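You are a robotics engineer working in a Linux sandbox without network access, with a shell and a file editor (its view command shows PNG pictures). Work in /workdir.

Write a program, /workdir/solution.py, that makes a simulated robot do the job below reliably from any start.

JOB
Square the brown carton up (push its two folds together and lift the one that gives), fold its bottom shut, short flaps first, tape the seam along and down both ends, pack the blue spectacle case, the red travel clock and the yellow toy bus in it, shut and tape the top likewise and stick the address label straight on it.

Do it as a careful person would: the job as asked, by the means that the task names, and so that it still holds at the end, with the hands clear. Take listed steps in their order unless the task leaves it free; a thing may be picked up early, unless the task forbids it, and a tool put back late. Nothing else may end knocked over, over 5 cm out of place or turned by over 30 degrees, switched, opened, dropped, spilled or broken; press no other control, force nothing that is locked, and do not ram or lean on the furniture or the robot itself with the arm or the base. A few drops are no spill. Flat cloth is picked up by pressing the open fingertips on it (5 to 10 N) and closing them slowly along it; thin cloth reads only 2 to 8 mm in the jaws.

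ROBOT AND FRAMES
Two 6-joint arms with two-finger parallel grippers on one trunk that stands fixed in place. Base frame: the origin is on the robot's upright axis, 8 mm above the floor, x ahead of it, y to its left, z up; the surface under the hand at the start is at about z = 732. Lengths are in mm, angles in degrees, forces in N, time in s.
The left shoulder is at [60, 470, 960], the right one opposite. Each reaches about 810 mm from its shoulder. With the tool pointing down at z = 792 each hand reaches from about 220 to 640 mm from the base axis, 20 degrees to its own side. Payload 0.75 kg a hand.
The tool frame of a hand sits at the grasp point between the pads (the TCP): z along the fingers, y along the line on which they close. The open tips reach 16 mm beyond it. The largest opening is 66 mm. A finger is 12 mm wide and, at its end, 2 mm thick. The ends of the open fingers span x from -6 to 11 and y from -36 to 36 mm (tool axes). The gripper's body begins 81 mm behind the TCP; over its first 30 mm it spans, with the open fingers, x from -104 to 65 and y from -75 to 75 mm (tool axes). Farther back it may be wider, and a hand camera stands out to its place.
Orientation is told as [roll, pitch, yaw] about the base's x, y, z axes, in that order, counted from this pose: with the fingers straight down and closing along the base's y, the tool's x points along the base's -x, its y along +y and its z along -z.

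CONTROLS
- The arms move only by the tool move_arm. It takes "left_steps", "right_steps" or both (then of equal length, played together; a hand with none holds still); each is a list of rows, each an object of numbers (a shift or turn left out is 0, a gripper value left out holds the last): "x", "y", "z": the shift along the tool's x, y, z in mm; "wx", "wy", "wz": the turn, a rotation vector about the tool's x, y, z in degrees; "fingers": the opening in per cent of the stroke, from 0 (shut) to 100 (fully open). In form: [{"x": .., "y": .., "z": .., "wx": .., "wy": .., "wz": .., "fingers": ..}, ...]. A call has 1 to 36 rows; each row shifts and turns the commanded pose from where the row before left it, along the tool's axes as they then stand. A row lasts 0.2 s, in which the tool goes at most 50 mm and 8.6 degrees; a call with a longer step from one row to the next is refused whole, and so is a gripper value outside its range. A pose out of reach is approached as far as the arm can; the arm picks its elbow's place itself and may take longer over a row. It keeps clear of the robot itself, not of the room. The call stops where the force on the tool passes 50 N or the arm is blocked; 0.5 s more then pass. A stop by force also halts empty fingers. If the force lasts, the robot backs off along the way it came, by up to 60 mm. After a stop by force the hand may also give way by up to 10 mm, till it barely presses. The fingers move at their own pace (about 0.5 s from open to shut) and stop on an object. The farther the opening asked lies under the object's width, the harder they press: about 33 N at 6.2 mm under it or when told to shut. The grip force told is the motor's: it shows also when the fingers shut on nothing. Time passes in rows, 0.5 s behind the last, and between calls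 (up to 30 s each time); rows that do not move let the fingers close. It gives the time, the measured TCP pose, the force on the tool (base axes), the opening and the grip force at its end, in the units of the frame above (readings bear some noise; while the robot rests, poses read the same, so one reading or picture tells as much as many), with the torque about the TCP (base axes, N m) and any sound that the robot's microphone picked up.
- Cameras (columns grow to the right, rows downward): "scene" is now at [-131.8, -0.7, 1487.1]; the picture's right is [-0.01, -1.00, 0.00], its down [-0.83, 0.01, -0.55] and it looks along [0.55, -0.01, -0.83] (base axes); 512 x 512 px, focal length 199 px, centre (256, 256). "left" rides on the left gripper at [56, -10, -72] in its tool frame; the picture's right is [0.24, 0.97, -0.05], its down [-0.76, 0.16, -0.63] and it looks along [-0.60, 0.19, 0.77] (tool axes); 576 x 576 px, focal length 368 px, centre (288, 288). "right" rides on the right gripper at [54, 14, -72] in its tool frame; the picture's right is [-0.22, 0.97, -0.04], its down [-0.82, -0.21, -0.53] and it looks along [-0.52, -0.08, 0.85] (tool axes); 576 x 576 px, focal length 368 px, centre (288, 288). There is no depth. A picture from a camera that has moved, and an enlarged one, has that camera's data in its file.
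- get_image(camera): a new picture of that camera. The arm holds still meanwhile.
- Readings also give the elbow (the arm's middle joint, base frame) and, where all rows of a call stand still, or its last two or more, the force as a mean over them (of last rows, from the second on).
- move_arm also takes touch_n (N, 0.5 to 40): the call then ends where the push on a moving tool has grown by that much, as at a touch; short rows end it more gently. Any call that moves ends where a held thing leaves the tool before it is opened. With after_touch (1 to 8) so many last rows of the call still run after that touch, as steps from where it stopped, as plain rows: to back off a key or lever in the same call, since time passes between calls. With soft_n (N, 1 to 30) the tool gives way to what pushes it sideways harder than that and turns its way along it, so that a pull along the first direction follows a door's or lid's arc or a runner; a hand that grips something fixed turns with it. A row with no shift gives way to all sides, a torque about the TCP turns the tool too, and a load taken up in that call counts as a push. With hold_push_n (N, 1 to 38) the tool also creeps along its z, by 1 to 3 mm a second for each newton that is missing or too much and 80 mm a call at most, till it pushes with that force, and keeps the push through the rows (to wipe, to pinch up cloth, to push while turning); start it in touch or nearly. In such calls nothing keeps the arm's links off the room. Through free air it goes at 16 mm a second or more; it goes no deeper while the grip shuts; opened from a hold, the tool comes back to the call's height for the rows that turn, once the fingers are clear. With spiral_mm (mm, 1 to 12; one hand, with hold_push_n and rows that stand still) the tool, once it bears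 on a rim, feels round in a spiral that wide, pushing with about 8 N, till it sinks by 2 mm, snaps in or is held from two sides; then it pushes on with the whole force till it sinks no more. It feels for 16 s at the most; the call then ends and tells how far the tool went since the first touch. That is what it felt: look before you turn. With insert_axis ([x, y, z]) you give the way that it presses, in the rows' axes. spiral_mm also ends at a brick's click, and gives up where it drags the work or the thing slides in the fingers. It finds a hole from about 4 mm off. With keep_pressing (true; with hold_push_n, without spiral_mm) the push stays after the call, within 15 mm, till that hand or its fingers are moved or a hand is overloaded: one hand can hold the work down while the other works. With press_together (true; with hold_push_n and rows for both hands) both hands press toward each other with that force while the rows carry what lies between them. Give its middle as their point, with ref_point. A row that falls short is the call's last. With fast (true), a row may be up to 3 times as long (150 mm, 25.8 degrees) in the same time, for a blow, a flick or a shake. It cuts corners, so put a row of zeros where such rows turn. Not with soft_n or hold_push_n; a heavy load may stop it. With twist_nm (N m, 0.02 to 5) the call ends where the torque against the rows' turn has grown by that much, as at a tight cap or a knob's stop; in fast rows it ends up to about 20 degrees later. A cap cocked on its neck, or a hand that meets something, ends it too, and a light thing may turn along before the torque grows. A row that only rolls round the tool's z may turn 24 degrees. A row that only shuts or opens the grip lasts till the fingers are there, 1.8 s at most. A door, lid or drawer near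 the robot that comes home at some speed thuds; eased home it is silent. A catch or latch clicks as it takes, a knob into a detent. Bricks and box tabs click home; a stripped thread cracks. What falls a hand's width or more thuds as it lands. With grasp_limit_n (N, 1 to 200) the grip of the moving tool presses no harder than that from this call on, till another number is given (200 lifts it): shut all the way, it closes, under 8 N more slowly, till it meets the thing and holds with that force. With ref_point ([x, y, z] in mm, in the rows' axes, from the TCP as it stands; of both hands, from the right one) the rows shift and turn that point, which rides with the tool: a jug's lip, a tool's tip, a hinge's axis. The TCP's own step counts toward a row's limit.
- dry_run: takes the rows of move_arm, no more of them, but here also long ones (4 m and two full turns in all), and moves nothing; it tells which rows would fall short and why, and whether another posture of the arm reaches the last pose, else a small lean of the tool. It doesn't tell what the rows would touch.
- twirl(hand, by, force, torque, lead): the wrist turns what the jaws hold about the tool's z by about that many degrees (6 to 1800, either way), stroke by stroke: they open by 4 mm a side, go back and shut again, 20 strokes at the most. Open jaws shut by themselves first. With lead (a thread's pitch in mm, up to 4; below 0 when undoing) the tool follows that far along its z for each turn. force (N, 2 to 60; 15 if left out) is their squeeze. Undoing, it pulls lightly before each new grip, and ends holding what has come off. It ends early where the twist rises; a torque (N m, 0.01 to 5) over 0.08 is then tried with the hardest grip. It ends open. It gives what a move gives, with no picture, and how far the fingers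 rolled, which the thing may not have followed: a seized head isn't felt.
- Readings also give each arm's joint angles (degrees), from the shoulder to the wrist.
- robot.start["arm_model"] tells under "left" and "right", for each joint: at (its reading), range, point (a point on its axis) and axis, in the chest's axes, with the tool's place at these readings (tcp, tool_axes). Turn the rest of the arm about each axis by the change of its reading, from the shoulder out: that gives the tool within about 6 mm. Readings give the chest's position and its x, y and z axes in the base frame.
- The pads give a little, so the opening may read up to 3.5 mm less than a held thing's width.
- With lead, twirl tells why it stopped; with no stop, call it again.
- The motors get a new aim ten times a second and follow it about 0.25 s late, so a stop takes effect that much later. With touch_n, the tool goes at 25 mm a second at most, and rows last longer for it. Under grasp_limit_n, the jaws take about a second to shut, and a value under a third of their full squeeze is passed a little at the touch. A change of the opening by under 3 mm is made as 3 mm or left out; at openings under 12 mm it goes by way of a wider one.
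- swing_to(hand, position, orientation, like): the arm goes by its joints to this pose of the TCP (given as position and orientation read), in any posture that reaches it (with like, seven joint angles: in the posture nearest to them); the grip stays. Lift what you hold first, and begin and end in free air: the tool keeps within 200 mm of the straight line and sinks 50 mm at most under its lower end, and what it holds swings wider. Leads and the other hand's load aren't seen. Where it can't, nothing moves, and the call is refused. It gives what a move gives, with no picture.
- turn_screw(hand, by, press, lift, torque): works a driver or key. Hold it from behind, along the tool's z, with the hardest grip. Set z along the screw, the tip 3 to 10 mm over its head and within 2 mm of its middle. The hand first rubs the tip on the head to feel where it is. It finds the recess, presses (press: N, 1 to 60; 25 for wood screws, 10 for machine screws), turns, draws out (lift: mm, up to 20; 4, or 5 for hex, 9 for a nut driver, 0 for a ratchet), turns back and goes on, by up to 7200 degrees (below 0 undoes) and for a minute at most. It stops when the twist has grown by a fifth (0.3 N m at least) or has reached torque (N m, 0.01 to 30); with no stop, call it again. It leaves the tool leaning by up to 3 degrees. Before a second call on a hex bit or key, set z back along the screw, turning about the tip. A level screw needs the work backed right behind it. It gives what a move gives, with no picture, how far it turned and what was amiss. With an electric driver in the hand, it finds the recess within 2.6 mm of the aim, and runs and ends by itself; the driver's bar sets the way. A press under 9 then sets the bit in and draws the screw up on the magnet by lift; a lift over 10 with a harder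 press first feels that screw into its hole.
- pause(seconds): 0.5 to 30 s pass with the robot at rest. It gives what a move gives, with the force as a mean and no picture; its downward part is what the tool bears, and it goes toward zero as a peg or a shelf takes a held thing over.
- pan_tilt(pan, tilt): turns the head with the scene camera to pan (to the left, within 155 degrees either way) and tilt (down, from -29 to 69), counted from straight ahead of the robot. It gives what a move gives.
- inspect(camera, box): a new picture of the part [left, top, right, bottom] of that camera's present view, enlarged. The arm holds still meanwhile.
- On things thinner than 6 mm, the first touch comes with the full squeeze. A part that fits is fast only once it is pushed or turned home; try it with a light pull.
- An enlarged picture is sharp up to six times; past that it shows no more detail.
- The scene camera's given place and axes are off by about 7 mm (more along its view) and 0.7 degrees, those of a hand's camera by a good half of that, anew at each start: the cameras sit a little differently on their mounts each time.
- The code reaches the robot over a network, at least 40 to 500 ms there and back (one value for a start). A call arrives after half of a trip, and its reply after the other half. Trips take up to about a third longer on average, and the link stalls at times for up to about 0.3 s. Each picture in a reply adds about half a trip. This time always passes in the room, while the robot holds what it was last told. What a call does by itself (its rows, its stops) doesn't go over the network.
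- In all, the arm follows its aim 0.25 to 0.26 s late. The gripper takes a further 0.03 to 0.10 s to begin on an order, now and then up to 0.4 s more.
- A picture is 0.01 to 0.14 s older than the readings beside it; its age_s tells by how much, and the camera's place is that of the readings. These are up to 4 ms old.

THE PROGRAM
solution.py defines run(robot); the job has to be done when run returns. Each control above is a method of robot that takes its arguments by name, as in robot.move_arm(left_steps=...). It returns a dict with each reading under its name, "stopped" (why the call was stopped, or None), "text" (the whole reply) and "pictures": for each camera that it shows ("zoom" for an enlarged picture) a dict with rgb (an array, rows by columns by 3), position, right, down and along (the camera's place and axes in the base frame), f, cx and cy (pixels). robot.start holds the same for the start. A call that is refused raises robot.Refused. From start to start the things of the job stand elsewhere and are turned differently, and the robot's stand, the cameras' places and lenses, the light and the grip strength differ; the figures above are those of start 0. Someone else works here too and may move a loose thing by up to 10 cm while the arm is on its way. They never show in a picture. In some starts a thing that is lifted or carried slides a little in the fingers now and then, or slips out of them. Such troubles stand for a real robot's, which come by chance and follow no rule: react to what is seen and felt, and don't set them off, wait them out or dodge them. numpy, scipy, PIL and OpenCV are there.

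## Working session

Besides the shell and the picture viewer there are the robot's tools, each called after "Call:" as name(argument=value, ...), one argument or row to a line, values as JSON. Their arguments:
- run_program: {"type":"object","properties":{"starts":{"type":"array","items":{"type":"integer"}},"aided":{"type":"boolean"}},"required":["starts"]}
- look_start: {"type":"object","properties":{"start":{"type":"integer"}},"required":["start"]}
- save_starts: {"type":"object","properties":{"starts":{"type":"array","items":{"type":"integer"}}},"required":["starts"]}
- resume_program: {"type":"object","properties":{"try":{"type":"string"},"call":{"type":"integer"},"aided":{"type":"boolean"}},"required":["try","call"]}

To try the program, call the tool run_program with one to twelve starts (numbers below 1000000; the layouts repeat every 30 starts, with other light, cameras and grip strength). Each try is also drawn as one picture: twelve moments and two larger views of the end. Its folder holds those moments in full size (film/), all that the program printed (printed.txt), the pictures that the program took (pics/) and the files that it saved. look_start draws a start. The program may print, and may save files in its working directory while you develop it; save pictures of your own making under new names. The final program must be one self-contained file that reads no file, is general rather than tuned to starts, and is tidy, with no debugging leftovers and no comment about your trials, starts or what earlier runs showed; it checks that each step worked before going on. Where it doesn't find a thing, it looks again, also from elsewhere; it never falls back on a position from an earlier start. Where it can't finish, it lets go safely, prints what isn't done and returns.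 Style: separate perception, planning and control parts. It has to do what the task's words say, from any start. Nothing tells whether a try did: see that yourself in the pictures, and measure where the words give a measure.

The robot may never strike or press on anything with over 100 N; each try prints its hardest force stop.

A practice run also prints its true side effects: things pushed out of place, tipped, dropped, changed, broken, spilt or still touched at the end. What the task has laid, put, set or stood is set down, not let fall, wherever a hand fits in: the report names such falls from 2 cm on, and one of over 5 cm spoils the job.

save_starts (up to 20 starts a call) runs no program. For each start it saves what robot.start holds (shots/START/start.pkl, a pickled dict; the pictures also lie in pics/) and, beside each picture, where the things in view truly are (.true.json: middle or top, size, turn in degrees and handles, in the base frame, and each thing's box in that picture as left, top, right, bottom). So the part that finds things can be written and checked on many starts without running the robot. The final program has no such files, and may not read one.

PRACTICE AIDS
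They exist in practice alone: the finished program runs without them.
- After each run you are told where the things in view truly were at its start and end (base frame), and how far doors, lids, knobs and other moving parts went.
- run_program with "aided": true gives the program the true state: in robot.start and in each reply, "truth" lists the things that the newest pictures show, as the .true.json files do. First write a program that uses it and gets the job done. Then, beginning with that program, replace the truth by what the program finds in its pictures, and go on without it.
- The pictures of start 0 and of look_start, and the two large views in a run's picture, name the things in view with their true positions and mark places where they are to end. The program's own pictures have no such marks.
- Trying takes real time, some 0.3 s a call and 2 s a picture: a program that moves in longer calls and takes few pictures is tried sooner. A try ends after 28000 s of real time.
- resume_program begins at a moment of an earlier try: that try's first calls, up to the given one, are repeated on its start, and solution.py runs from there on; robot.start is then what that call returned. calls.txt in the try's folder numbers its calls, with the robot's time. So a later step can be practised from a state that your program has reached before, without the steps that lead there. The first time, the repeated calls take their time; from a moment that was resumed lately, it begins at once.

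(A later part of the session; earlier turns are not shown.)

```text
truly, at the start (base frame, mm): brown carton middle [372.0, -144.0, 733.0], turned -93.0 degrees; blue spectacle case middle [333.0, 194.0, 751.0], turned -2.0 degrees; brown carton inside top [327.0, -141.0, 805.0], turned -93.0 degrees; red travel clock middle [341.0, 298.0, 744.0], turned -43.0 degrees; yellow toy bus middle [354.0, 102.0, 752.0], turned -39.0 degrees; address label middle [507.0, 48.0, 807.0], turned -120.0 degrees; brown carton left bottom flap middle [292.0, -104.0, 740.0], turned to 0.0 degrees (shut 90.0, open 0.0); brown carton left wall middle [374.0, -109.0, 740.0], turned to 2.0 degrees (shut 90.0, open 0.0); brown carton front bottom flap middle [286.0, -139.0, 733.0], turned to 0.0 degrees (shut 90.0, open 0.0); brown carton left top flap middle [456.0, -113.0, 740.0], turned to 0.0 degrees (shut 90.0, open 0.0); brown carton front top flap middle [458.0, -149.0, 733.0], turned to 0.0 degrees (shut 90.0, open 0.0); brown carton back bottom flap middle [277.0, -278.0, 742.0], turned to 0.0 degrees (shut 90.0, open 0.0); brown carton back wall middle [363.0, -283.0, 742.0], turned to 178.0 degrees (shut 90.0, open 0.0); label feeder middle [529.0, 35.0, 769.0], turned -120.0 degrees; brown carton back top flap middle [450.0, -288.0, 742.0], turned to 0.0 degrees (shut 90.0, open 0.0)
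truly, at the end (base frame, mm): brown carton middle [493.0, -231.0, 853.0], turned -20.0 degrees; blue spectacle case middle [333.0, 194.0, 751.0], turned -2.0 degrees; brown carton inside top [517.0, -164.0, 898.0], turned -20.0 degrees; red travel clock middle [341.0, 298.0, 744.0], turned -43.0 degrees; yellow toy bus middle [354.0, 102.0, 752.0], turned -39.0 degrees; address label middle [507.0, 48.0, 807.0], turned -120.0 degrees; red tape gun middle [428.0, -522.0, 761.0], turned 37.0 degrees; brown carton front top flap middle [493.0, -231.0, 767.0], turned to 0.1 degrees (shut 90.0, open 0.0); brown carton front bottom flap middle [505.0, -198.0, 904.0], turned to 89.9 degrees (shut 90.0, open 0.0); brown carton left bottom flap middle [452.0, -142.0, 900.0], turned to 90.4 degrees (shut 90.0, open 0.0); brown carton left wall middle [419.0, -128.0, 853.0], turned to 87.8 degrees (shut 90.0, open 0.0); brown carton left top flap middle [419.0, -128.0, 771.0], turned to -0.0 degrees (shut 90.0, open 0.0)
truly, parts that move: brown carton left bottom flap turns from 90 (shut) to 0 (open) degrees: 0 at the start, 0 to 165.3 on the way, 90.4 at the end; brown carton left wall turns from 90 (shut) to 0 (open) degrees: 2 at the start, 2 to 135 on the way, 87.8 at the end; brown carton front bottom flap turns from 90 (shut) to 0 (open) degrees: 0 at the start, 0 to 90.4 on the way, 89.9 at the end; brown carton left top flap turns from 90 (shut) to 0 (open) degrees: 0 at the start, 0 to 0 on the way, -0 at the end; brown carton front top flap turns from 90 (shut) to 0 (open) degrees: 0 at the start, -1.1 to 1.9 on the way, 0.1 at the end; brown carton back bottom flap turns from 90 (shut) to 0 (open) degrees: 0 at the start, -16.1 to 90.4 on the way, 89.7 at the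 end; brown carton back wall turns from 90 (shut) to 0 (open) degrees: 178 at the start, 45 to 178 on the way, 92.2 at the end; brown carton back top flap turns from 90 (shut) to 0 (open) degrees: 0 at the start, -0.5 to 1.4 on the way, 0.1 at the end
Once more, since the roller has left its way.
Once more, since the roller has left its way.
Once more, since the roller has left its way.
Once more, since the roller has left its way.
Once more, since the tape gun was not at its place.
Once more, since the roller has left its way.
Once more, since the tape gun has slid in the jaws.
Once more, since the roller has left its way.
Once more, since the roller has left its way.
Once more, since the tape gun was not at its place.
Once more, since the tape gun had to be laid ready.
Once more, since the tape gun had to be laid ready.
Once more, since the tape gun had to be laid ready.
Once more, since the tape gun had to be laid ready.
Once more, since the tape gun had to be laid ready.
Once more, since the tape gun had to be laid ready.
Once more, since the tape gun had to be laid ready.
Once more, since the tape gun had to be laid ready.
Once more, since the tape gun had to be laid ready.
Once more, since the tape gun had to be laid ready.
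Once more, since the tape gun had to be laid ready.
FAILED tape_bottom #682 Trouble('the tape gun had to be laid ready')

start 32: the program ran to its end; ended at 699 s after 251 calls; force stops 0; side effects: wj gun is still touched; picture: runs/125_start32/film.png
truly, at the start (base frame, mm): brown carton middle [417.0, -183.0, 732.0], turned -78.0 degrees; blue spectacle case middle [318.0, 267.0, 749.0], turned 62.0 degrees; brown carton inside top [374.0, -192.0, 804.0], turned -78.0 degrees; red travel clock middle [546.0, 268.0, 744.0], turned 137.0 degrees; yellow toy bus middle [423.0, 77.0, 749.0], turned -21.0 degrees; address label middle [584.0, 51.0, 806.0], turned -57.0 degrees; brown carton left bottom flap middle [329.0, -166.0, 739.0], turned to 0.0 degrees (shut 90.0, open 0.0); brown carton front bottom flap middle [333.0, -201.0, 732.0], turned to 0.0 degrees (shut 90.0, open 0.0); brown carton left wall middle [410.0, -149.0, 739.0], turned to 2.0 degrees (shut 90.0, open 0.0); brown carton back bottom flap middle [362.0, -338.0, 741.0], turned to 0.0 degrees (shut 90.0, open 0.0); brown carton back wall middle [446.0, -320.0, 741.0], turned to 178.0 degrees (shut 90.0, open 0.0); brown carton left top flap middle [491.0, -131.0, 739.0], turned to 0.0 degrees (shut 90.0, open 0.0); brown carton front top flap middle [502.0, -165.0, 732.0], turned to 0.0 degrees (shut 90.0, open 0.0); brown carton back top flap middle [531.0, -302.0, 741.0], turned to 0.0 degrees (shut 90.0, open 0.0); label feeder middle [606.0, 65.0, 768.0], turned -57.0 degrees; parcel leaflet middle [765.0, -232.0, 863.0], turned -83.0 degrees
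truly, at the end (base frame, mm): brown carton middle [450.0, -193.0, 852.0], turned -21.0 degrees; blue spectacle case middle [318.0, 267.0, 749.0], turned 62.0 degrees; brown carton inside top [477.0, -126.0, 897.0], turned -21.0 degrees; red travel clock middle [546.0, 268.0, 744.0], turned 137.0 degrees; yellow toy bus middle [434.0, 306.0, 749.0], turned -71.0 degrees; address label middle [584.0, 51.0, 806.0], turned -57.0 degrees; red tape gun middle [670.0, -214.0, 1026.0], turned 151.0 degrees; brown carton right wall middle [579.0, -166.0, 852.0], turned to 87.6 degrees (shut 90.0, open 0.0); brown carton back bottom flap middle [495.0, -95.0, 903.0], turned to 90.3 degrees (shut 90.0, open 0.0); brown carton front bottom flap middle [463.0, -160.0, 903.0], turned to 90.3 degrees (shut 90.0, open 0.0); parcel leaflet middle [765.0, -232.0, 863.0], turned -83.0 degrees; brown carton back wall middle [508.0, -62.0, 852.0], turned to 92.4 degrees (shut 90.0, open 0.0); brown carton left bottom flap middle [412.0, -103.0, 899.0], turned to 90.0 degrees (shut 90.0, open 0.0); brown carton front top flap middle [451.0, -193.0, 766.0], turned to 1.0 degrees (shut 90.0, open 0.0); brown carton left wall middle [380.0, -88.0, 852.0], turned to 87.6 degrees (shut 90.0, open 0.0); label feeder middle [606.0, 65.0, 768.0], turned -57.0 degrees
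truly, parts that move: brown carton left bottom flap turns from 90 (shut) to 0 (open) degrees: 0 at the start, 0 to 158.1 on the way, 90 at the end; brown carton front bottom flap turns from 90 (shut) to 0 (open) degrees: 0 at the start, -2.5 to 90.4 on the way, 90.3 at the end; brown carton left wall turns from 90 (shut) to 0 (open) degrees: 2 at the start, 2 to 135 on the way, 87.6 at the end; brown carton back bottom flap turns from 90 (shut) to 0 (open) degrees: 0 at the start, -15.4 to 90.4 on the way, 90.3 at the end; brown carton back wall turns from 90 (shut) to 0 (open) degrees: 178 at the start, 45 to 178 on the way, 92.4 at the end; brown carton left top flap turns from 90 (shut) to 0 (open) degrees: 0 at the start, 0 to 0 on the way, -0 at the end; brown carton front top flap turns from 90 (shut) to 0 (open) degrees: 0 at the start, -1.2 to 2.3 on the way, 1 at the end; brown carton back top flap turns from 90 (shut) to 0 (open) degrees: 0 at the start, -0.9 to 1.5 on the way, 0.5 at the end
Once more, since the roller has left its way.
Once more, since the roller has left its way.
FAILED tape_bottom #251 Cramped('there is no room for the hands')

start 33: the program ran to its end; ended at 1571 s after 648 calls; force stops 0; side effects: none; picture: runs/125_start33/film.png
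truly, at the start (base frame, mm): blue spectacle case middle [415.0, 109.0, 754.0], turned -143.0 degrees; brown carton inside top [321.0, -287.0, 811.0], turned -88.0 degrees; red travel clock middle [542.0, 88.0, 750.0], turned -95.0 degrees; yellow toy bus middle [378.0, -53.0, 759.0], turned 178.0 degrees; address label middle [586.0, -107.0, 812.0], turned -79.0 degrees; brown carton back wall middle [370.0, -425.0, 748.0], turned to 178.0 degrees (shut 90.0, open 0.0); brown carton back top flap middle [457.0, -422.0, 748.0], turned to 0.0 degrees (shut 90.0, open 0.0); brown carton back bottom flap middle [284.0, -429.0, 748.0], turned to 0.0 degrees (shut 90.0, open 0.0); brown carton front top flap middle [452.0, -283.0, 739.0], turned to 0.0 degrees (shut 90.0, open 0.0); brown carton left wall middle [364.0, -251.0, 745.0], turned to 2.0 degrees (shut 90.0, open 0.0); brown carton front bottom flap middle [279.0, -289.0, 739.0], turned to 0.0 degrees (shut 90.0, open 0.0); brown carton left top flap middle [447.0, -248.0, 745.0], turned to 0.0 degrees (shut 90.0, open 0.0); brown carton left bottom flap middle [282.0, -253.0, 745.0], turned to 0.0 degrees (shut 90.0, open 0.0); label feeder middle [612.0, -102.0, 775.0], turned -79.0 degrees; red tape gun middle [347.0, -689.0, 766.0], turned 48.0 degrees; parcel leaflet middle [726.0, -440.0, 870.0], turned -102.0 degrees
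truly, at the end (base frame, mm): brown carton middle [408.0, -126.0, 790.0], turned -42.0 degrees; blue spectacle case middle [397.0, -177.0, 761.0], turned -40.0 degrees; red travel clock middle [346.0, -149.0, 790.0], turned -124.0 degrees; yellow toy bus middle [339.0, -206.0, 764.0], turned -39.0 degrees; address label middle [366.0, -166.0, 842.0], turned -132.0 degrees; red tape gun middle [350.0, -683.0, 766.0], turned 42.0 degrees; brown carton back top flap middle [334.0, -204.0, 840.0], turned to 90.1 degrees (shut 90.0, open 0.0)
truly, parts that move: brown carton back wall turns from 90 (shut) to 0 (open) degrees: 178 at the start, 45 to 178 on the way, 89 at the end; brown carton back top flap turns from 90 (shut) to 0 (open) degrees: 0 at the start, -71 to 90.3 on the way, 90.1 at the end; brown carton back bottom flap turns from 90 (shut) to 0 (open) degrees: 0 at the start, -16.6 to 90.4 on the way, 90 at the end; brown carton front top flap turns from 90 (shut) to 0 (open) degrees: 0 at the start, -72.5 to 90.3 on the way, 90.2 at the end; brown carton left wall turns from 90 (shut) to 0 (open) degrees: 2 at the start, 2 to 135 on the way, 91 at the end; brown carton front bottom flap turns from 90 (shut) to 0 (open) degrees: 0 at the start, 0 to 90.3 on the way, 90 at the end; brown carton left top flap turns from 90 (shut) to 0 (open) degrees: 0 at the start, 0 to 117 on the way, 89.9 at the end; brown carton left bottom flap turns from 90 (shut) to 0 (open) degrees: 0 at the start, 0 to 156.2 on the way, 89.7 at the end
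Once more, since the toy bus had to be pulled nearer.
Once more, since the right hand has missed or lost what it was to hold.
Once more, since the tape gun had to be laid ready.

start 52: the program ran to its end; ended at 1381 s after 551 calls; force stops 0; side effects: none; picture: runs/125_start52/film.png
truly, at the start (base frame, mm): blue spectacle case middle [206.0, 353.0, 757.0], turned 89.0 degrees; brown carton inside top [398.0, -31.0, 813.0], turned -98.0 degrees; red travel clock middle [299.0, 363.0, 752.0], turned 169.0 degrees; yellow toy bus middle [257.0, 120.0, 760.0], turned 8.0 degrees; address label middle [486.0, 161.0, 815.0], turned -65.0 degrees; red tape gun middle [445.0, -460.0, 768.0], turned 57.0 degrees; label feeder middle [510.0, 172.0, 777.0], turned -65.0 degrees; brown carton right top flap middle [500.0, -222.0, 744.0], turned to -0.0 degrees (shut 90.0, open 0.0); brown carton back top flap middle [508.0, -187.0, 750.0], turned to 0.0 degrees (shut 90.0, open 0.0); brown carton back wall middle [423.0, -175.0, 750.0], turned to 178.0 degrees (shut 90.0, open 0.0); brown carton left bottom flap middle [366.0, 9.0, 747.0], turned to 0.0 degrees (shut 90.0, open 0.0); brown carton back bottom flap middle [337.0, -163.0, 750.0], turned to 0.0 degrees (shut 90.0, open 0.0); brown carton left wall middle [447.0, -2.0, 747.0], turned to 2.0 degrees (shut 90.0, open 0.0); parcel leaflet middle [762.0, -158.0, 872.0], turned -84.0 degrees; brown carton front bottom flap middle [357.0, -25.0, 741.0], turned to 0.0 degrees (shut 90.0, open 0.0); brown carton left top flap middle [529.0, -14.0, 747.0], turned to 0.0 degrees (shut 90.0, open 0.0)
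truly, at the end (base frame, mm): brown carton middle [446.0, -43.0, 792.0], turned -46.0 degrees; red travel clock middle [402.0, -103.0, 798.0], turned 47.0 degrees; address label middle [409.0, -78.0, 844.0], turned -137.0 degrees; red tape gun middle [450.0, -454.0, 768.0], turned 58.0 degrees
truly, parts that move: brown carton right top flap turns from 90 (shut) to 0 (open) degrees: -0 at the start, -0 to 103.9 on the way, 89.9 at the end; brown carton back top flap turns from 90 (shut) to 0 (open) degrees: 0 at the start, -70.1 to 90.3 on the way, 90.2 at the end; brown carton back wall turns from 90 (shut) to 0 (open) degrees: 178 at the start, 45 to 178 on the way, 92.2 at the end; brown carton left bottom flap turns from 90 (shut) to 0 (open) degrees: 0 at the start, 0 to 160.6 on the way, 89.7 at the end; brown carton back bottom flap turns from 90 (shut) to 0 (open) degrees: 0 at the start, -16.5 to 90.5 on the way, 90 at the end; brown carton left wall turns from 90 (shut) to 0 (open) degrees: 2 at the start, 2 to 135 on the way, 87.8 at the end; brown carton front bottom flap turns from 90 (shut) to 0 (open) degrees: 0 at the start, 0 to 90.4 on the way, 90 at the end; brown carton left top flap turns from 90 (shut) to 0 (open) degrees: 0 at the start, 0 to 167.8 on the way, 89.9 at the end
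Once more, since the spectacle case had to be pulled nearer.
Once more, since the spectacle case had to be pulled nearer.
Once more, since the spectacle case had to be laid ready.

start 34: the program ran to its end; ended at 1764 s after 666 calls; force stops 0; side effects: none; picture: runs/125_start34/film.png
truly, at the start (base frame, mm): blue spectacle case middle [366.0, 375.0, 760.0], turned -109.0 degrees; brown carton inside top [400.0, 7.0, 816.0], turned -138.0 degrees; red travel clock middle [483.0, 356.0, 756.0], turned -135.0 degrees; yellow toy bus middle [307.0, 162.0, 764.0], turned 124.0 degrees; address label middle [455.0, 172.0, 818.0], turned -74.0 degrees; brown carton back bottom flap middle [267.0, -54.0, 753.0], turned to 0.0 degrees (shut 90.0, open 0.0); brown carton back wall middle [324.0, -119.0, 753.0], turned to 178.0 degrees (shut 90.0, open 0.0); label feeder middle [480.0, 179.0, 780.0], turned -74.0 degrees; brown carton front bottom flap middle [372.0, 38.0, 744.0], turned to 0.0 degrees (shut 90.0, open 0.0); brown carton left bottom flap middle [401.0, 59.0, 750.0], turned to 0.0 degrees (shut 90.0, open 0.0); brown carton left wall middle [455.0, -3.0, 750.0], turned to 2.0 degrees (shut 90.0, open 0.0); brown carton back top flap middle [382.0, -184.0, 753.0], turned to 0.0 degrees (shut 90.0, open 0.0); brown carton front top flap middle [486.0, -91.0, 744.0], turned to 0.0 degrees (shut 90.0, open 0.0); brown carton left top flap middle [510.0, -64.0, 750.0], turned to 0.0 degrees (shut 90.0, open 0.0)
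truly, at the end (base frame, mm): brown carton middle [439.0, -37.0, 795.0], turned -42.0 degrees; red travel clock middle [373.0, -74.0, 802.0], turned -138.0 degrees; yellow toy bus middle [367.0, -123.0, 769.0], turned 141.0 degrees; address label middle [406.0, -74.0, 847.0], turned -132.0 degrees; red tape gun middle [413.0, -402.0, 771.0], turned 51.0 degrees; label feeder middle [480.0, 179.0, 780.0], turned -74.0 degrees
truly, parts that move: brown carton back bottom flap turns from 90 (shut) to 0 (open) degrees: 0 at the start, -17.8 to 90.4 on the way, 90 at the end; brown carton back wall turns from 90 (shut) to 0 (open) degrees: 178 at the start, 45 to 178 on the way, 90 at the end; brown carton front bottom flap turns from 90 (shut) to 0 (open) degrees: 0 at the start, -0.8 to 90.4 on the way, 90 at the end; brown carton left bottom flap turns from 90 (shut) to 0 (open) degrees: 0 at the start, -0.2 to 160.2 on the way, 89.7 at the end; brown carton left wall turns from 90 (shut) to 0 (open) degrees: 2 at the start, 2 to 135 on the way, 90 at the end; brown carton back top flap turns from 90 (shut) to 0 (open) degrees: 0 at the start, -71.3 to 90.3 on the way, 90.2 at the end; brown carton front top flap turns from 90 (shut) to 0 (open) degrees: 0 at the start, -80.9 to 90.3 on the way, 90.3 at the end; brown carton left top flap turns from 90 (shut) to 0 (open) degrees: 0 at the start, 0 to 110.1 on the way, 89.9 at the end
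Once more, since the left hand has missed or lost what it was to hold.

start 37: the program ran to its end; ended at 1679 s after 622 calls; force stops 0; side effects: none; picture: runs/125_start37/film.png
truly, at the start (base frame, mm): brown carton middle [450.0, -135.0, 742.0], turned -83.0 degrees; blue spectacle case middle [340.0, 236.0, 757.0], turned -102.0 degrees; brown carton inside top [406.0, -141.0, 814.0], turned -83.0 degrees; red travel clock middle [529.0, 280.0, 753.0], turned 81.0 degrees; yellow toy bus middle [321.0, 82.0, 761.0], turned -157.0 degrees; address label middle [573.0, 134.0, 815.0], turned -91.0 degrees; brown carton left bottom flap middle [364.0, -111.0, 748.0], turned to 0.0 degrees (shut 90.0, open 0.0); brown carton left wall middle [445.0, -100.0, 748.0], turned to 2.0 degrees (shut 90.0, open 0.0); brown carton front bottom flap middle [364.0, -146.0, 742.0], turned to 0.0 degrees (shut 90.0, open 0.0); brown carton left top flap middle [527.0, -90.0, 748.0], turned to 0.0 degrees (shut 90.0, open 0.0); brown carton front top flap middle [536.0, -124.0, 742.0], turned to 0.0 degrees (shut 90.0, open 0.0); brown carton back bottom flap middle [383.0, -285.0, 751.0], turned to 0.0 degrees (shut 90.0, open 0.0); brown carton back wall middle [468.0, -274.0, 751.0], turned to 178.0 degrees (shut 90.0, open 0.0); brown carton back top flap middle [554.0, -263.0, 751.0], turned to 0.0 degrees (shut 90.0, open 0.0); label feeder middle [599.0, 134.0, 778.0], turned -91.0 degrees; red tape gun middle [609.0, -423.0, 769.0], turned 6.0 degrees
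truly, at the end (base frame, mm): brown carton middle [513.0, -94.0, 792.0], turned -34.0 degrees; blue spectacle case middle [512.0, -147.0, 765.0], turned 146.0 degrees; red travel clock middle [481.0, -166.0, 799.0], turned 52.0 degrees; yellow toy bus middle [469.0, -193.0, 766.0], turned 145.0 degrees; address label middle [487.0, -138.0, 845.0], turned -125.0 degrees
truly, parts that move: brown carton left bottom flap turns from 90 (shut) to 0 (open) degrees: 0 at the start, 0 to 162.6 on the way, 89.7 at the end; brown carton left wall turns from 90 (shut) to 0 (open) degrees: 2 at the start, 2 to 135 on the way, 87.9 at the end; brown carton front bottom flap turns from 90 (shut) to 0 (open) degrees: 0 at the start, 0 to 90.4 on the way, 90 at the end; brown carton left top flap turns from 90 (shut) to 0 (open) degrees: 0 at the start, 0 to 167.1 on the way, 91.9 at the end; brown carton front top flap turns from 90 (shut) to 0 (open) degrees: 0 at the start, -76.7 to 90.4 on the way, 90.3 at the end; brown carton back bottom flap turns from 90 (shut) to 0 (open) degrees: 0 at the start, -15.4 to 90.4 on the way, 90 at the end; brown carton back wall turns from 90 (shut) to 0 (open) degrees: 178 at the start, 45 to 178 on the way, 92.1 at the end; brown carton back top flap turns from 90 (shut) to 0 (open) degrees: 0 at the start, -67.9 to 90.4 on the way, 90.2 at the end
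Once more, since the roller has left its way.
Once more, since the tape gun was not at its place.
Once more, since the left hand has missed or lost what it was to hold.
Once more, since the tape does not reach down the right end.
Once more, since the roller has left its way.
Once more, since the tape gun was not at its place.
```

```bash
cd /workdir; for s in 32 30 16; do bash dev/s.sh 125_start$s shut_bottom | sed '/PRINT/q' | grep -v "^sunk\|!!" | tail -12 | cut -c1-110; bash dev/s.sh 125_start$s shut_bottom | grep "carton q" | head -4; done; bash dev/s.sh 125_start56 shut_bottom | sed '/== tape_b/q'| grep -v "^sunk\|!!" | grep -A16 "hold_down" | tail -13 | cut -c1-100
```

```text
#189 press_roller R [554,-183,1041] sf[0,1,1] F[5,-2,-6] w22
#190 press_roller R [554,-181,1072] sf[0,-1,-1] F[5,-4,-7] w23
#191 press_roller R [491,-145,1094] sf[-3,3,7] F[3,0,4] w22
#192 press_roller R [450,-120,1094] sf[-3,4,4] F[3,0,4] w22
#193 draw_tape L [367,-81,937] sf[1,0,-1] F[1,-2,0] w66
#195 hold_down L [402,-54,909] sf[13,3,0] F[1,0,16] w0
#196 press_roller R [369,-70,1096] sf[-3,3,3] F[2,2,4] w22
#197 press_roller R [285,-20,1085] sf[-3,4,3] F[1,-3,3] w22
#198 press_roller R [216,29,1004] sf[-15,5,-3] F[-4,3,-2] w22
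#199 press_roller R [221,25,1005] sf[-16,6,-3] F[-4,3,-3] w22
#200 press_roller R [234,20,1017] sf[-24,8,-13] F[-2,2,3] w22
PRINT Once more,since the roller has left its way.
  carton q=0.30 len=2410 [366,-163,852] yaw -31.2 corner 87 [47,90,51,93]
  carton q=0.31 len=1021 [404,-184,852] yaw -25.9 corner 87 [90,90,90,90]
  carton q=0.37 len=775 [407,-185,852] yaw -25.4 corner 87 [90,90,90,90]
  carton q=0.22 len=556 [427,-195,852] yaw -22.4 corner 87 [90,90,90,90]
#172 press_roller R [459,-142,1093] sf[-3,1,3] F[2,1,5] w22
#173 press_roller R [422,-112,1094] sf[-3,1,3] F[2,1,4] w22
#174 draw_tape L [346,-72,938] sf[1,-1,-3] F[0,0,-2] w66
#176 hold_down L [394,-47,909] sf[4,-3,0] F[1,0,16] w0
#177 press_roller R [349,-55,1098] sf[-3,3,-1] F[1,-1,7] w22
#178 press_roller R [272,7,1089] sf[-5,3,-1] F[-1,-3,6] w22
#179 press_roller R [210,64,1004] sf[-18,6,-1] F[-3,4,-2] w22
#180 t=490 view look_at_gun<see_gun_seat [337,-159,853] -39 90
gun [2.4,-1.8,6,-0.3,0.8,-5] 0.95
#181 press_roller R [224,57,1002] sf[-20,8,0] F[-4,3,-3] w22
#182 press_roller R [232,55,1013] sf[-23,6,-10] F[-3,3,2] w22
PRINT Once more,since the roller has left its way.
  carton q=0.27 len=2505 [334,-155,851] yaw -38.4 corner 87.2 [45,90,51,93]
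  carton q=0.33 len=1111 [379,-191,851] yaw -31.4 corner 87.2 [90,90,90,90]
  carton q=0.35 len=788 [380,-191,851] yaw -31.1 corner 87.2 [90,90,90,90]
  carton q=0.33 len=981 [420,-218,851] yaw -25.2 corner 87.2 [90,90,90,90]
#247 press_roller R [531,-224,1035] sf[3,-2,1] F[5,-4,-6] w22
#248 press_roller R [531,-223,1064] sf[2,-2,1] F[5,-4,-6] w22
#249 press_roller R [479,-177,1097] sf[-2,3,-3] F[2,0,7] w22
#250 press_roller R [442,-143,1098] sf[-1,3,4] F[2,0,5] w22
#251 draw_tape L [365,-94,943] sf[2,1,-3] F[0,0,-1] w66
#253 hold_down L [414,-72,914] sf[5,-1,-1] F[2,-2,15] w0
#254 press_roller R [372,-80,1100] sf[-1,3,3] F[0,-2,4] w22
#255 press_roller R [299,-12,1090] sf[-1,3,3] F[0,-3,4] w22
#256 press_roller R [242,50,1007] sf[-13,6,0] F[-3,3,-2] w22
#257 press_roller R [247,45,1009] sf[-16,7,-1] F[-2,3,-2] w22
#258 press_roller R [253,42,1021] sf[-18,7,-12] F[-3,2,3] w22
PRINT Once more,since the roller has left its way.
  carton q=0.31 len=2642 [349,-173,856] yaw -42.7 corner 87 [44,91,51,92]
  carton q=0.36 len=1057 [385,-201,856] yaw -36.5 corner 87 [90,90,90,90]
  carton q=0.41 len=896 [386,-202,856] yaw -36.2 corner 87 [90,90,90,90]
  carton q=0.38 len=943 [421,-225,856] yaw -30 corner 87 [90,90,90,90]
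#213 press_roller R [208,35,1001] sf[-4,2,-1] F[-6,5,-2] w22
#214 press_roller R [207,35,977] sf[-2,1,-1] F[-7,6,-2] w22
#215 cut_tape R [241,10,1010] sf[1,-2,-3] F[-5,6,-4] w22
#217 draw_tape R [561,-234,1113] sf[-3,2,-1] F[-3,0,-5] w22
#218 twist_off L [405,-70,942] sf[-2,0,-3] F[0,0,-1] w0
#220 set_down R [411,-522,766] sf[-5,3,-5] F[-2,0,3] w22
#221 set_down R [412,-522,762] sf[-6,3,-5] F[-2,-2,6] w22
#222 release R [412,-522,761] sf[-6,4,-5] F[1,0,5] w22
#223 release R [412,-522,762] sf[-6,3,-5] F[0,0,0] w54
#224 lay_gun R [406,-520,820] sf[0,2,0] F[1,0,-1] w54
#227 t=548 view look<look_for  [350,-177,852] -36 90
fits [np.float64(1.09),None,None,None]
found tape gun ([429,-487,759],40,np.float64(1.09))
```

```bash
cd /workdir; for s in 32 30 16 5 37; do bash dev/s.sh 125_start$s shut_bottom | grep -B40 -A4 "PRINT.*roller" | grep "hold_down.*w0\|back_off L" | head -2; done; python3 - <<'E'
import re,glob
for d in sorted(glob.glob('/workdir/runs/116_*')+glob.glob('/workdir/runs/125_*')):
    L=open(d+'/log.txt').read().split('\n'); out=[]; last=None; pend=None
    for l in L:
        m=re.match(r'\s+carton q.*?\[(\d+), (-?\d+), \d+\] yaw (\S+)',l)
        if m:
            cur=[float(x) for x in m.groups()]
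            if pend: out.append('%.0f,%.0f,%.0f'%tuple(a-b for a,b in zip(cur,pend))); pend=None
            last=cur
        if 'hold_down' in l and 'w0' in l: pend=last
    print(d[-11:],out[:6])
E
```

```text
#195 hold_down L [402,-54,909] sf[13,3,0] F[1,0,16] w0
#203 back_off L [409,-54,909] sf[6,3,-1] F[-1,2,3] w0
#176 hold_down L [394,-47,909] sf[4,-3,0] F[1,0,16] w0
#185 back_off L [395,-48,909] sf[3,-1,0] F[-3,2,3] w0
#253 hold_down L [414,-72,914] sf[5,-1,-1] F[2,-2,15] w0
#261 back_off L [417,-72,914] sf[2,0,-2] F[-3,2,3] w0
#270 hold_down L [389,-65,925] sf[12,2,-1] F[2,0,17] w0
#278 back_off L [395,-65,925] sf[6,2,-1] F[-2,1,5] w0
#174 hold_down L [430,-73,921] sf[4,0,-3] F[2,-1,18] w0
#186 back_off L [435,-74,921] sf[0,0,-3] F[-2,2,3] w0
/116_start1 []
116_start10 ['-3,0,-0', '-2,2,-0']
116_start11 ['-1,1,1', '1,0,1']
116_start15 ['2,2,1', '-2,2,1']
116_start16 ['-262,219,-36']
116_start20 ['0,-1,1', '-2,0,-0']
116_start21 ['0,-1,2', '0,-1,0']
116_start25 ['-3,3,0', '-1,-1,0']
116_start29 ['10,-2,5', '-3,5,1']
/116_start5 []
/116_start6 ['-4,1,-0']
/116_start8 ['3,3,2', '0,2,1', '4,-3,2', '7,-4,2', '17,-2,6']
/125_start1 ['-3,1,0', '-1,0,0']
125_start15 []
125_start16 ['36,-28,6', '35,-23,6', '37,-30,7', '41,-25,7', '39,-31,7', '44,-26,6']
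125_start30 ['45,-36,7', '40,-27,6', '33,-35,6', '43,-30,7', '38,-33,6', '33,-24,5']
125_start32 ['38,-21,5', '20,-10,3']
125_start33 ['10,-11,2', '1,-3,0']
125_start34 ['18,-19,4', '7,-8,1']
125_start37 ['43,-33,7', '50,-40,8', '31,-23,3', '33,-23,2', '30,-22,2']
/125_start5 ['45,-27,7', '52,-25,9']
125_start52 ['16,-13,2', '0,-1,-0']
125_start56 ['0,1,0', '-2,2,-0']
/125_start6 []
```

```bash
cd /workdir && cat > tmp/e.py <<'E'
import sys; sys.path.insert(0,'/workdir/dev')
from sub import *
between('j_','def plan_side_hold','GUN_WEIGHT, CARTON','''def plan_side_hold(carton, boxes):
    """The left hand steadies the carton from beside the seam, clear of the gun. Both fingertips share the force."""
    spot, push = carton.rim.at((-20, 53, BOARD + 3)), carton.base.R @ (-2, -1.5, -18)
    return Room('left', boxes, 20).choose(pressing(spot, tool_axes(carton.base.yaw - turn, lean), 20, push, 30)
                                          for turn, lean in around((60, 45), (58, 64)))


''')
between('r_','    def twist_off','    def press_roller','')
sub('r_','self.twist_off()',"self.shift({'left': 30 * UP}, step=10)")
E
python3 tmp/e.py; python3 build.py tape_bottom 125_start30 shut_bottom 125_start16 shut_bottom;  bash dev/s.sh 125_start15 get_ready | grep -v "advance\|^fits" | cut -c1-130 | tail -42; cat src/p_job.py
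```

```text
/workdir/runs/125_start30 ['#152']
/workdir/runs/125_start16 ['#230']
#138 drag R [216,-315,762] sf[-2,-1,-4] F[0,0,0] w0
#149 !! move_arm  ["right hand out of reach,approached as far as the arm can: row 1 (row 1: the arm would meet the robot's body; s
#150 !! move_arm  ["right hand out of reach,approached as far as the arm can: row 1 (row 1: the arm would meet the robot's body; s
#151 !! move_arm  ["right hand out of reach,approached as far as the arm can: row 1 (row 1: the arm would meet the robot's body; s
#163 drag R [270,-316,803] sf[35,2,-12] F[0,-1,-2] w0
#164 t=324 view   
  carton q=0.27 len=1258 [272,-246,747] yaw -130.6 corner 2.9 [0,0,0,0]
#165 t=324 view   
  carton q=0.27 len=1178 [273,-246,747] yaw -130.4 corner 2 [0,0,0,0]
room 0.62 [109,1,35]
#166 !! move_arm  ["right hand out of reach,approached as far as the arm can: row 3 (row 3: the arm would meet the robot's body; s
#166 travel R [193,-315,805] sf[21,0,-17] F[2,1,0] w0
#168 drag R [216,-314,762] sf[-2,-1,-4] F[1,0,1] w0
#179 !! move_arm  ["right hand out of reach,approached as far as the arm can: row 1 (row 1: the arm would meet the robot's body; s
#180 !! move_arm  ["right hand out of reach,approached as far as the arm can: row 1 (row 1: the arm would meet the robot's body; s
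#181 !! move_arm  ["right hand out of reach,approached as far as the arm can: row 1 (row 1: the arm would meet the robot's body; s
#182 !! move_arm  ["right hand out of reach,approached as far as the arm can: row 1 (row 1: the arm would meet the robot's body; s
#183 !! move_arm  ["right hand out of reach,approached as far as the arm can: row 1 (row 1: the arm would meet the robot's body; s
#184 !! move_arm  ["right hand out of reach,approached as far as the arm can: row 1 (row 1: the arm would meet the robot's body; s
#185 !! move_arm  ["right hand out of reach,approached as far as the arm can: row 1 (row 1: the arm would meet the robot's body; s
#187 !! move_arm  ["right hand out of reach,approached as far as the arm can: row 1 (row 1: the arm would meet the robot's body; s
#188 !! move_arm  ["right hand out of reach,approached as far as the arm can: row 1 (row 1: the arm would meet the robot's body; s
#189 !! move_arm  ["right hand out of reach,approached as far as the arm can: row 1 (row 1: the arm would meet the robot's body; s
#190 !! move_arm  ["right hand out of reach,approached as far as the arm can: row 1 (row 1: the arm would meet the robot's body; s
#193 !! move_arm  ["right hand out of reach,approached as far as the arm can: row 1 (row 1: the arm would meet the robot's body; s
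#193 drag R [215,-316,761] sf[5,0,27] F[0,1,-1] w0
#194 t=366 view   
  carton q=0.34 len=808 [271,-246,747] yaw -131 corner 3.5 [0,0,0,0]
#195 t=366 view   
  carton q=0.33 len=771 [272,-247,747] yaw -130.5 corner 2 [0,0,0,0]
room 0.62 [109,1,36]
#196 !! move_arm  ["right hand out of reach,approached as far as the arm can: row 1 (row 1: the arm would meet the robot's body; s
#196 travel R [215,-316,761] sf[-1,1,27] F[1,1,-1] w0
#198 !! move_arm  ["right hand out of reach,approached as far as the arm can: row 4 (row 4: the arm would meet the robot's body; s
#198 drag R [216,-314,769] sf[-2,-2,-11] F[0,-1,1] w0
#223 drag R [326,-310,813] sf[-1,-2,-20] F[0,0,-2] w0
#224 t=410 view   
  carton q=0.26 len=1546 [266,-242,747] yaw -131 corner 7.2 [0,0,0,0]
room 0.62 [116,-4,36]
<run_path>.Trouble: the flat carton is out of reach

PRINT FAILED square_up #224 Trouble('the flat carton is out of reach')
class Squaring(GunHandling):
    """Opening the flat carton into a square tube."""

    undercut = 2.5      # how far under the right fold's crease the fingertips' edges take it

    def find_lying_carton(self):
        """Find the carton, however far it is open."""
        carton = self.find_carton(self.scene.carton, shear=90)
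        return self.find_carton(carton._replace(corner=FLAT), shear=0) if FLAT < carton.corner < 7 else carton

    def slide_flat_carton(self, place):
        """With both hands. Where the left cannot reach, the right draws the carton along by its left end, or shifts it."""
        carton, boxes = self.scene.carton, self.scene.boxes()
        spots = {side: [dragged_at(each, side) for each in (carton, place)] for side in SIDES}
        plans, other_hand = {}, []
        for side in SIDES:
            plans[side] = plan_drag(side, *spots[side], boxes + other_hand)
            other_hand = [box for pose in plans[side].option or [] for box in hand_boxes(pose)]
        if plans['left'].slack < 0.5 or not plans['right']:
            by_end = Pose.gap(*spots['left'])[0] > 0.5 * Pose.gap(*spots['right'])[0]
            plans = {'right': by_end and plan_drag('right', *spots['left'], boxes)
                     or plan_drag('right', *spots['right'], boxes)}
        if not plans['right']:
            raise Trouble('the flat carton is out of reach')
        self.drag({side: plan.option for side, plan in plans.items()})
        self.scene.carton = place

    def make_room(self):
        """Bring the flat carton to where both hands can open it, with what is in the way put aside."""
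        for _ in range(14):
            carton = self.find_lying_carton()
            plan = plan_flat_place(self.scene)
            if plan.slack < 0.4 and not self.gun_is_out:
                better = plan_flat_place(self.scene.imagined(without=GUN))
                if better.slack > 1.5 * plan.slack:
                    self.lay_gun_aside(better.option[0].base.at((LENGTH + WIDTH) * EX))
                    continue
            place, in_the_way = plan.needed
            log('room', round(plan.slack, 2), f0([*(dragged_at(place).p - dragged_at(carton).p)[:2], place.base.yaw - carton.base.yaw]), *[k.name.split()[1] for k in in_the_way])
            if in_the_way:
                self.put_aside(in_the_way[0])
            elif place is not carton:
                self.slide_flat_carton(place)
            else:
                return carton
        return self.find_lying_carton()

    def press_folds(self, grips, carton, corners, force, down=0.0, step=10):
        """Lead the folds through some shapes of the carton while pushing them together.

        Till the carton is half open, the left fingertips also bear on the table."""
        goals = {side: [] for side in grips}
        for corner in corners:
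            shape = carton._replace(corner=max(corner, carton.corner))
            push = force * shape.tube.R @ unit(LENGTH * EX + WIDTH * shape.across)
            pushes = {'left': push * (1, 1, 0) - 8 * UP * (corner < HALF_OPEN), 'right': -push - down * UP}
            for side, grip in grips.items():
                goals[side].append(Goal(grip.pose(shape), None, pushes[side]))
        if not self.rig.move(step=step, rest=1, **goals):
            raise Mishap('the hands were stopped at the folds')

    def take_folds(self, grips, carton):
        """Feel for the table beside both folds, and slide the carton up against the left fingertips."""
        poses = {side: grip.pose(carton, 6, -6) for side, grip in grips.items()}
        self.rig.move(step=6, rest=1, **{side: [pose, Goal(pose, None, -4 * UP)] for side, pose in poses.items()})
        edges = {side: grip.edge(self.arms[side].pose) for side, grip in grips.items()}
        rises = {side: max(edges[side][2] - grip.edge(poses[side])[2], -3) for side, grip in grips.items()}
        if max(rises.values()) > 5:
            raise Mishap('a finger came down on the carton')
        left = grips['left']._replace(rise=rises['left'])
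        right = grips['right']._replace(rise=rises['right'] - self.undercut if carton.corner < 7 else 0)
        slid = carton._replace(base=carton.base @ upright(carton.base.local(edges['left'])[0], 0, 0, 0))
        height = right.pose(slid).p[2]
        for _ in range(3):
            self.rig.move(step=3, right=[right.pose(carton, 6), right.pose(slid, -2)])
            error = self.arms['right'].pose.p[2] - height
            log('height', round(error, 1))
            if abs(error) < 1:
                break
            right = right._replace(rise=right.rise - error)
        grips = {'left': left, 'right': right}
        self.press_folds(grips, slid, [FLAT], 8, step=4)
        return grips, slid

    def open_folds(self, grips, carton):
        """Push the folds together and lift the right one, harder and harder till it gives."""
        opened = carton._replace(corner=max(carton.corner, 42))
        for force in (13, 17, 21):
            self.press_folds(grips, carton, [13], force, step=6)
            self.press_folds(grips, carton, [opened.corner], 9)
            span = norm(np.subtract(*(grip.edge(self.arms[side].pose) for side, grip in grips.items())))
            excess = span - norm(LENGTH * EX + WIDTH * opened.across)
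            log('span', force, round(excess, 1))
            if abs(excess) < 14:
                return
            if excess < 0:
                break
        else:
            self.press_folds(grips, carton, [FLAT], 5)
        self.undercut = np.clip(self.undercut - 1.3 * np.sign(excess), 0, 5)
        ways = {side: self.arms[side].pose.shifted(-SIDES[side] * 6 * carton.base.R[:, 0]) for side in SIDES}
        self.rig.move(step=10, **{side: [pose.shifted(3 * UP), pose.shifted(60 * UP)] for side, pose in ways.items()})
        raise Mishap('the folds do not give' if excess > 0 else 'a fold has slipped off the fingertips')

    def overbend(self, grips, carton):
        """Carry the right fold on, far past square, since the creases spring back."""
        right = {'right': grips['right']}
        backed = {'left': BACKSTOP, **right}
        self.press_folds({'left': BACKSTOP._replace(lean=grips['left'].lean), **right}, carton, [HALF_OPEN], 7)
        carton = plan_bending_place(self.scene, carton, grips['right'], self.scene.boxes()).option or carton
        self.scene.carton = carton._replace(corner=80.0)
        self.press_folds(backed, carton, (HALF_OPEN, 75, PAST_SQUARE), 7, down=2)
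        self.press_folds(backed, carton, [PAST_SQUARE], 5, down=14)
        self.rig.move(left=[BACKSTOP.pose(carton, *away) for away in ((5, 20), (20, 100), (110, 140))])
        self.press_folds(right, carton, (105, 120, OVERBENT), 4, down=12)
        self.rig.move(step=10, right=[grips['right'].pose(carton._replace(corner=corner), 0, up)
                                      for corner, up in ((125, 0), (110, 0), (95, 3), (85, 10), (85, 70))])

    @persistent
    def square_up(self):
        planned = self.make_room()
        grips = plan_opening(planned, self.scene.boxes()).needed
        self.travel_both({side: Goal(grip.pose(planned, 12, 35), FOLD_WIDTHS[side]) for side, grip in grips.items()})
        carton = self.find_carton(planned, shear=0)
        self.check_unmoved(carton.base, planned.base)
        grips, carton = self.take_folds(grips, carton)
        self.open_folds(grips, carton)
        self.overbend(grips, carton)
        if self.find_lying_carton().corner < 70:
            raise Mishap('the carton does not stay square')
```

Call:
resume_program(
  try="125_start30",
  call=152,
  aided=true,
)

```text
start 30: the program ran to its end; ended at 695 s after 87 calls; force stops 0; side effects: wj gun is still touched; picture: runs/126_start30/film.png
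truly, at the start (base frame, mm): brown carton middle [372.0, -144.0, 733.0], turned -93.0 degrees; blue spectacle case middle [333.0, 194.0, 751.0], turned -2.0 degrees; brown carton inside top [327.0, -141.0, 805.0], turned -93.0 degrees; red travel clock middle [341.0, 298.0, 744.0], turned -43.0 degrees; yellow toy bus middle [354.0, 102.0, 752.0], turned -39.0 degrees; address label middle [507.0, 48.0, 807.0], turned -120.0 degrees; brown carton left bottom flap middle [292.0, -104.0, 740.0], turned to 0.0 degrees (shut 90.0, open 0.0); brown carton left wall middle [374.0, -109.0, 740.0], turned to 2.0 degrees (shut 90.0, open 0.0); brown carton front bottom flap middle [286.0, -139.0, 733.0], turned to 0.0 degrees (shut 90.0, open 0.0); brown carton left top flap middle [456.0, -113.0, 740.0], turned to 0.0 degrees (shut 90.0, open 0.0); brown carton front top flap middle [458.0, -149.0, 733.0], turned to 0.0 degrees (shut 90.0, open 0.0); brown carton back bottom flap middle [277.0, -278.0, 742.0], turned to 0.0 degrees (shut 90.0, open 0.0); brown carton back wall middle [363.0, -283.0, 742.0], turned to 178.0 degrees (shut 90.0, open 0.0); label feeder middle [529.0, 35.0, 769.0], turned -120.0 degrees; brown carton back top flap middle [450.0, -288.0, 742.0], turned to 0.0 degrees (shut 90.0, open 0.0)
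truly, at the end (base frame, mm): brown carton middle [437.0, -219.0, 853.0], turned -23.0 degrees; blue spectacle case middle [333.0, 194.0, 751.0], turned -2.0 degrees; brown carton inside top [465.0, -153.0, 898.0], turned -23.0 degrees; red travel clock middle [341.0, 298.0, 744.0], turned -43.0 degrees; yellow toy bus middle [354.0, 102.0, 752.0], turned -39.0 degrees; address label middle [507.0, 48.0, 807.0], turned -120.0 degrees; red tape gun middle [673.0, -236.0, 1027.0], turned 110.0 degrees; brown carton right wall middle [566.0, -196.0, 853.0], turned to 87.8 degrees (shut 90.0, open 0.0); brown carton back bottom flap middle [484.0, -122.0, 904.0], turned to 89.3 degrees (shut 90.0, open 0.0); brown carton front bottom flap middle [451.0, -186.0, 904.0], turned to 90.2 degrees (shut 90.0, open 0.0); parcel leaflet middle [763.0, -280.0, 864.0], turned -91.0 degrees; brown carton back wall middle [498.0, -89.0, 853.0], turned to 92.2 degrees (shut 90.0, open 0.0); brown carton left bottom flap middle [402.0, -127.0, 900.0], turned to 90.5 degrees (shut 90.0, open 0.0); brown carton front top flap middle [438.0, -219.0, 767.0], turned to 1.1 degrees (shut 90.0, open 0.0); brown carton left wall middle [370.0, -112.0, 853.0], turned to 87.8 degrees (shut 90.0, open 0.0); label feeder middle [529.0, 35.0, 769.0], turned -120.0 degrees
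truly, parts that move: brown carton left bottom flap turns from 90 (shut) to 0 (open) degrees: 0 at the start, 0 to 165.3 on the way, 90.5 at the end; brown carton left wall turns from 90 (shut) to 0 (open) degrees: 2 at the start, 2 to 135 on the way, 87.8 at the end; brown carton front bottom flap turns from 90 (shut) to 0 (open) degrees: 0 at the start, 0 to 90.4 on the way, 90.2 at the end; brown carton left top flap turns from 90 (shut) to 0 (open) degrees: 0 at the start, 0 to 0 on the way, -0 at the end; brown carton front top flap turns from 90 (shut) to 0 (open) degrees: 0 at the start, -1.1 to 3.5 on the way, 1.1 at the end; brown carton back bottom flap turns from 90 (shut) to 0 (open) degrees: 0 at the start, -16.1 to 90.4 on the way, 89.3 at the end; brown carton back wall turns from 90 (shut) to 0 (open) degrees: 178 at the start, 45 to 178 on the way, 92.2 at the end; brown carton back top flap turns from 90 (shut) to 0 (open) degrees: 0 at the start, -0.5 to 1.4 on the way, -0 at the end
Once more, since the roller has left its way.
Once more, since the roller has left its way.
FAILED tape_bottom #239 Cramped('there is no room for the hands')
```

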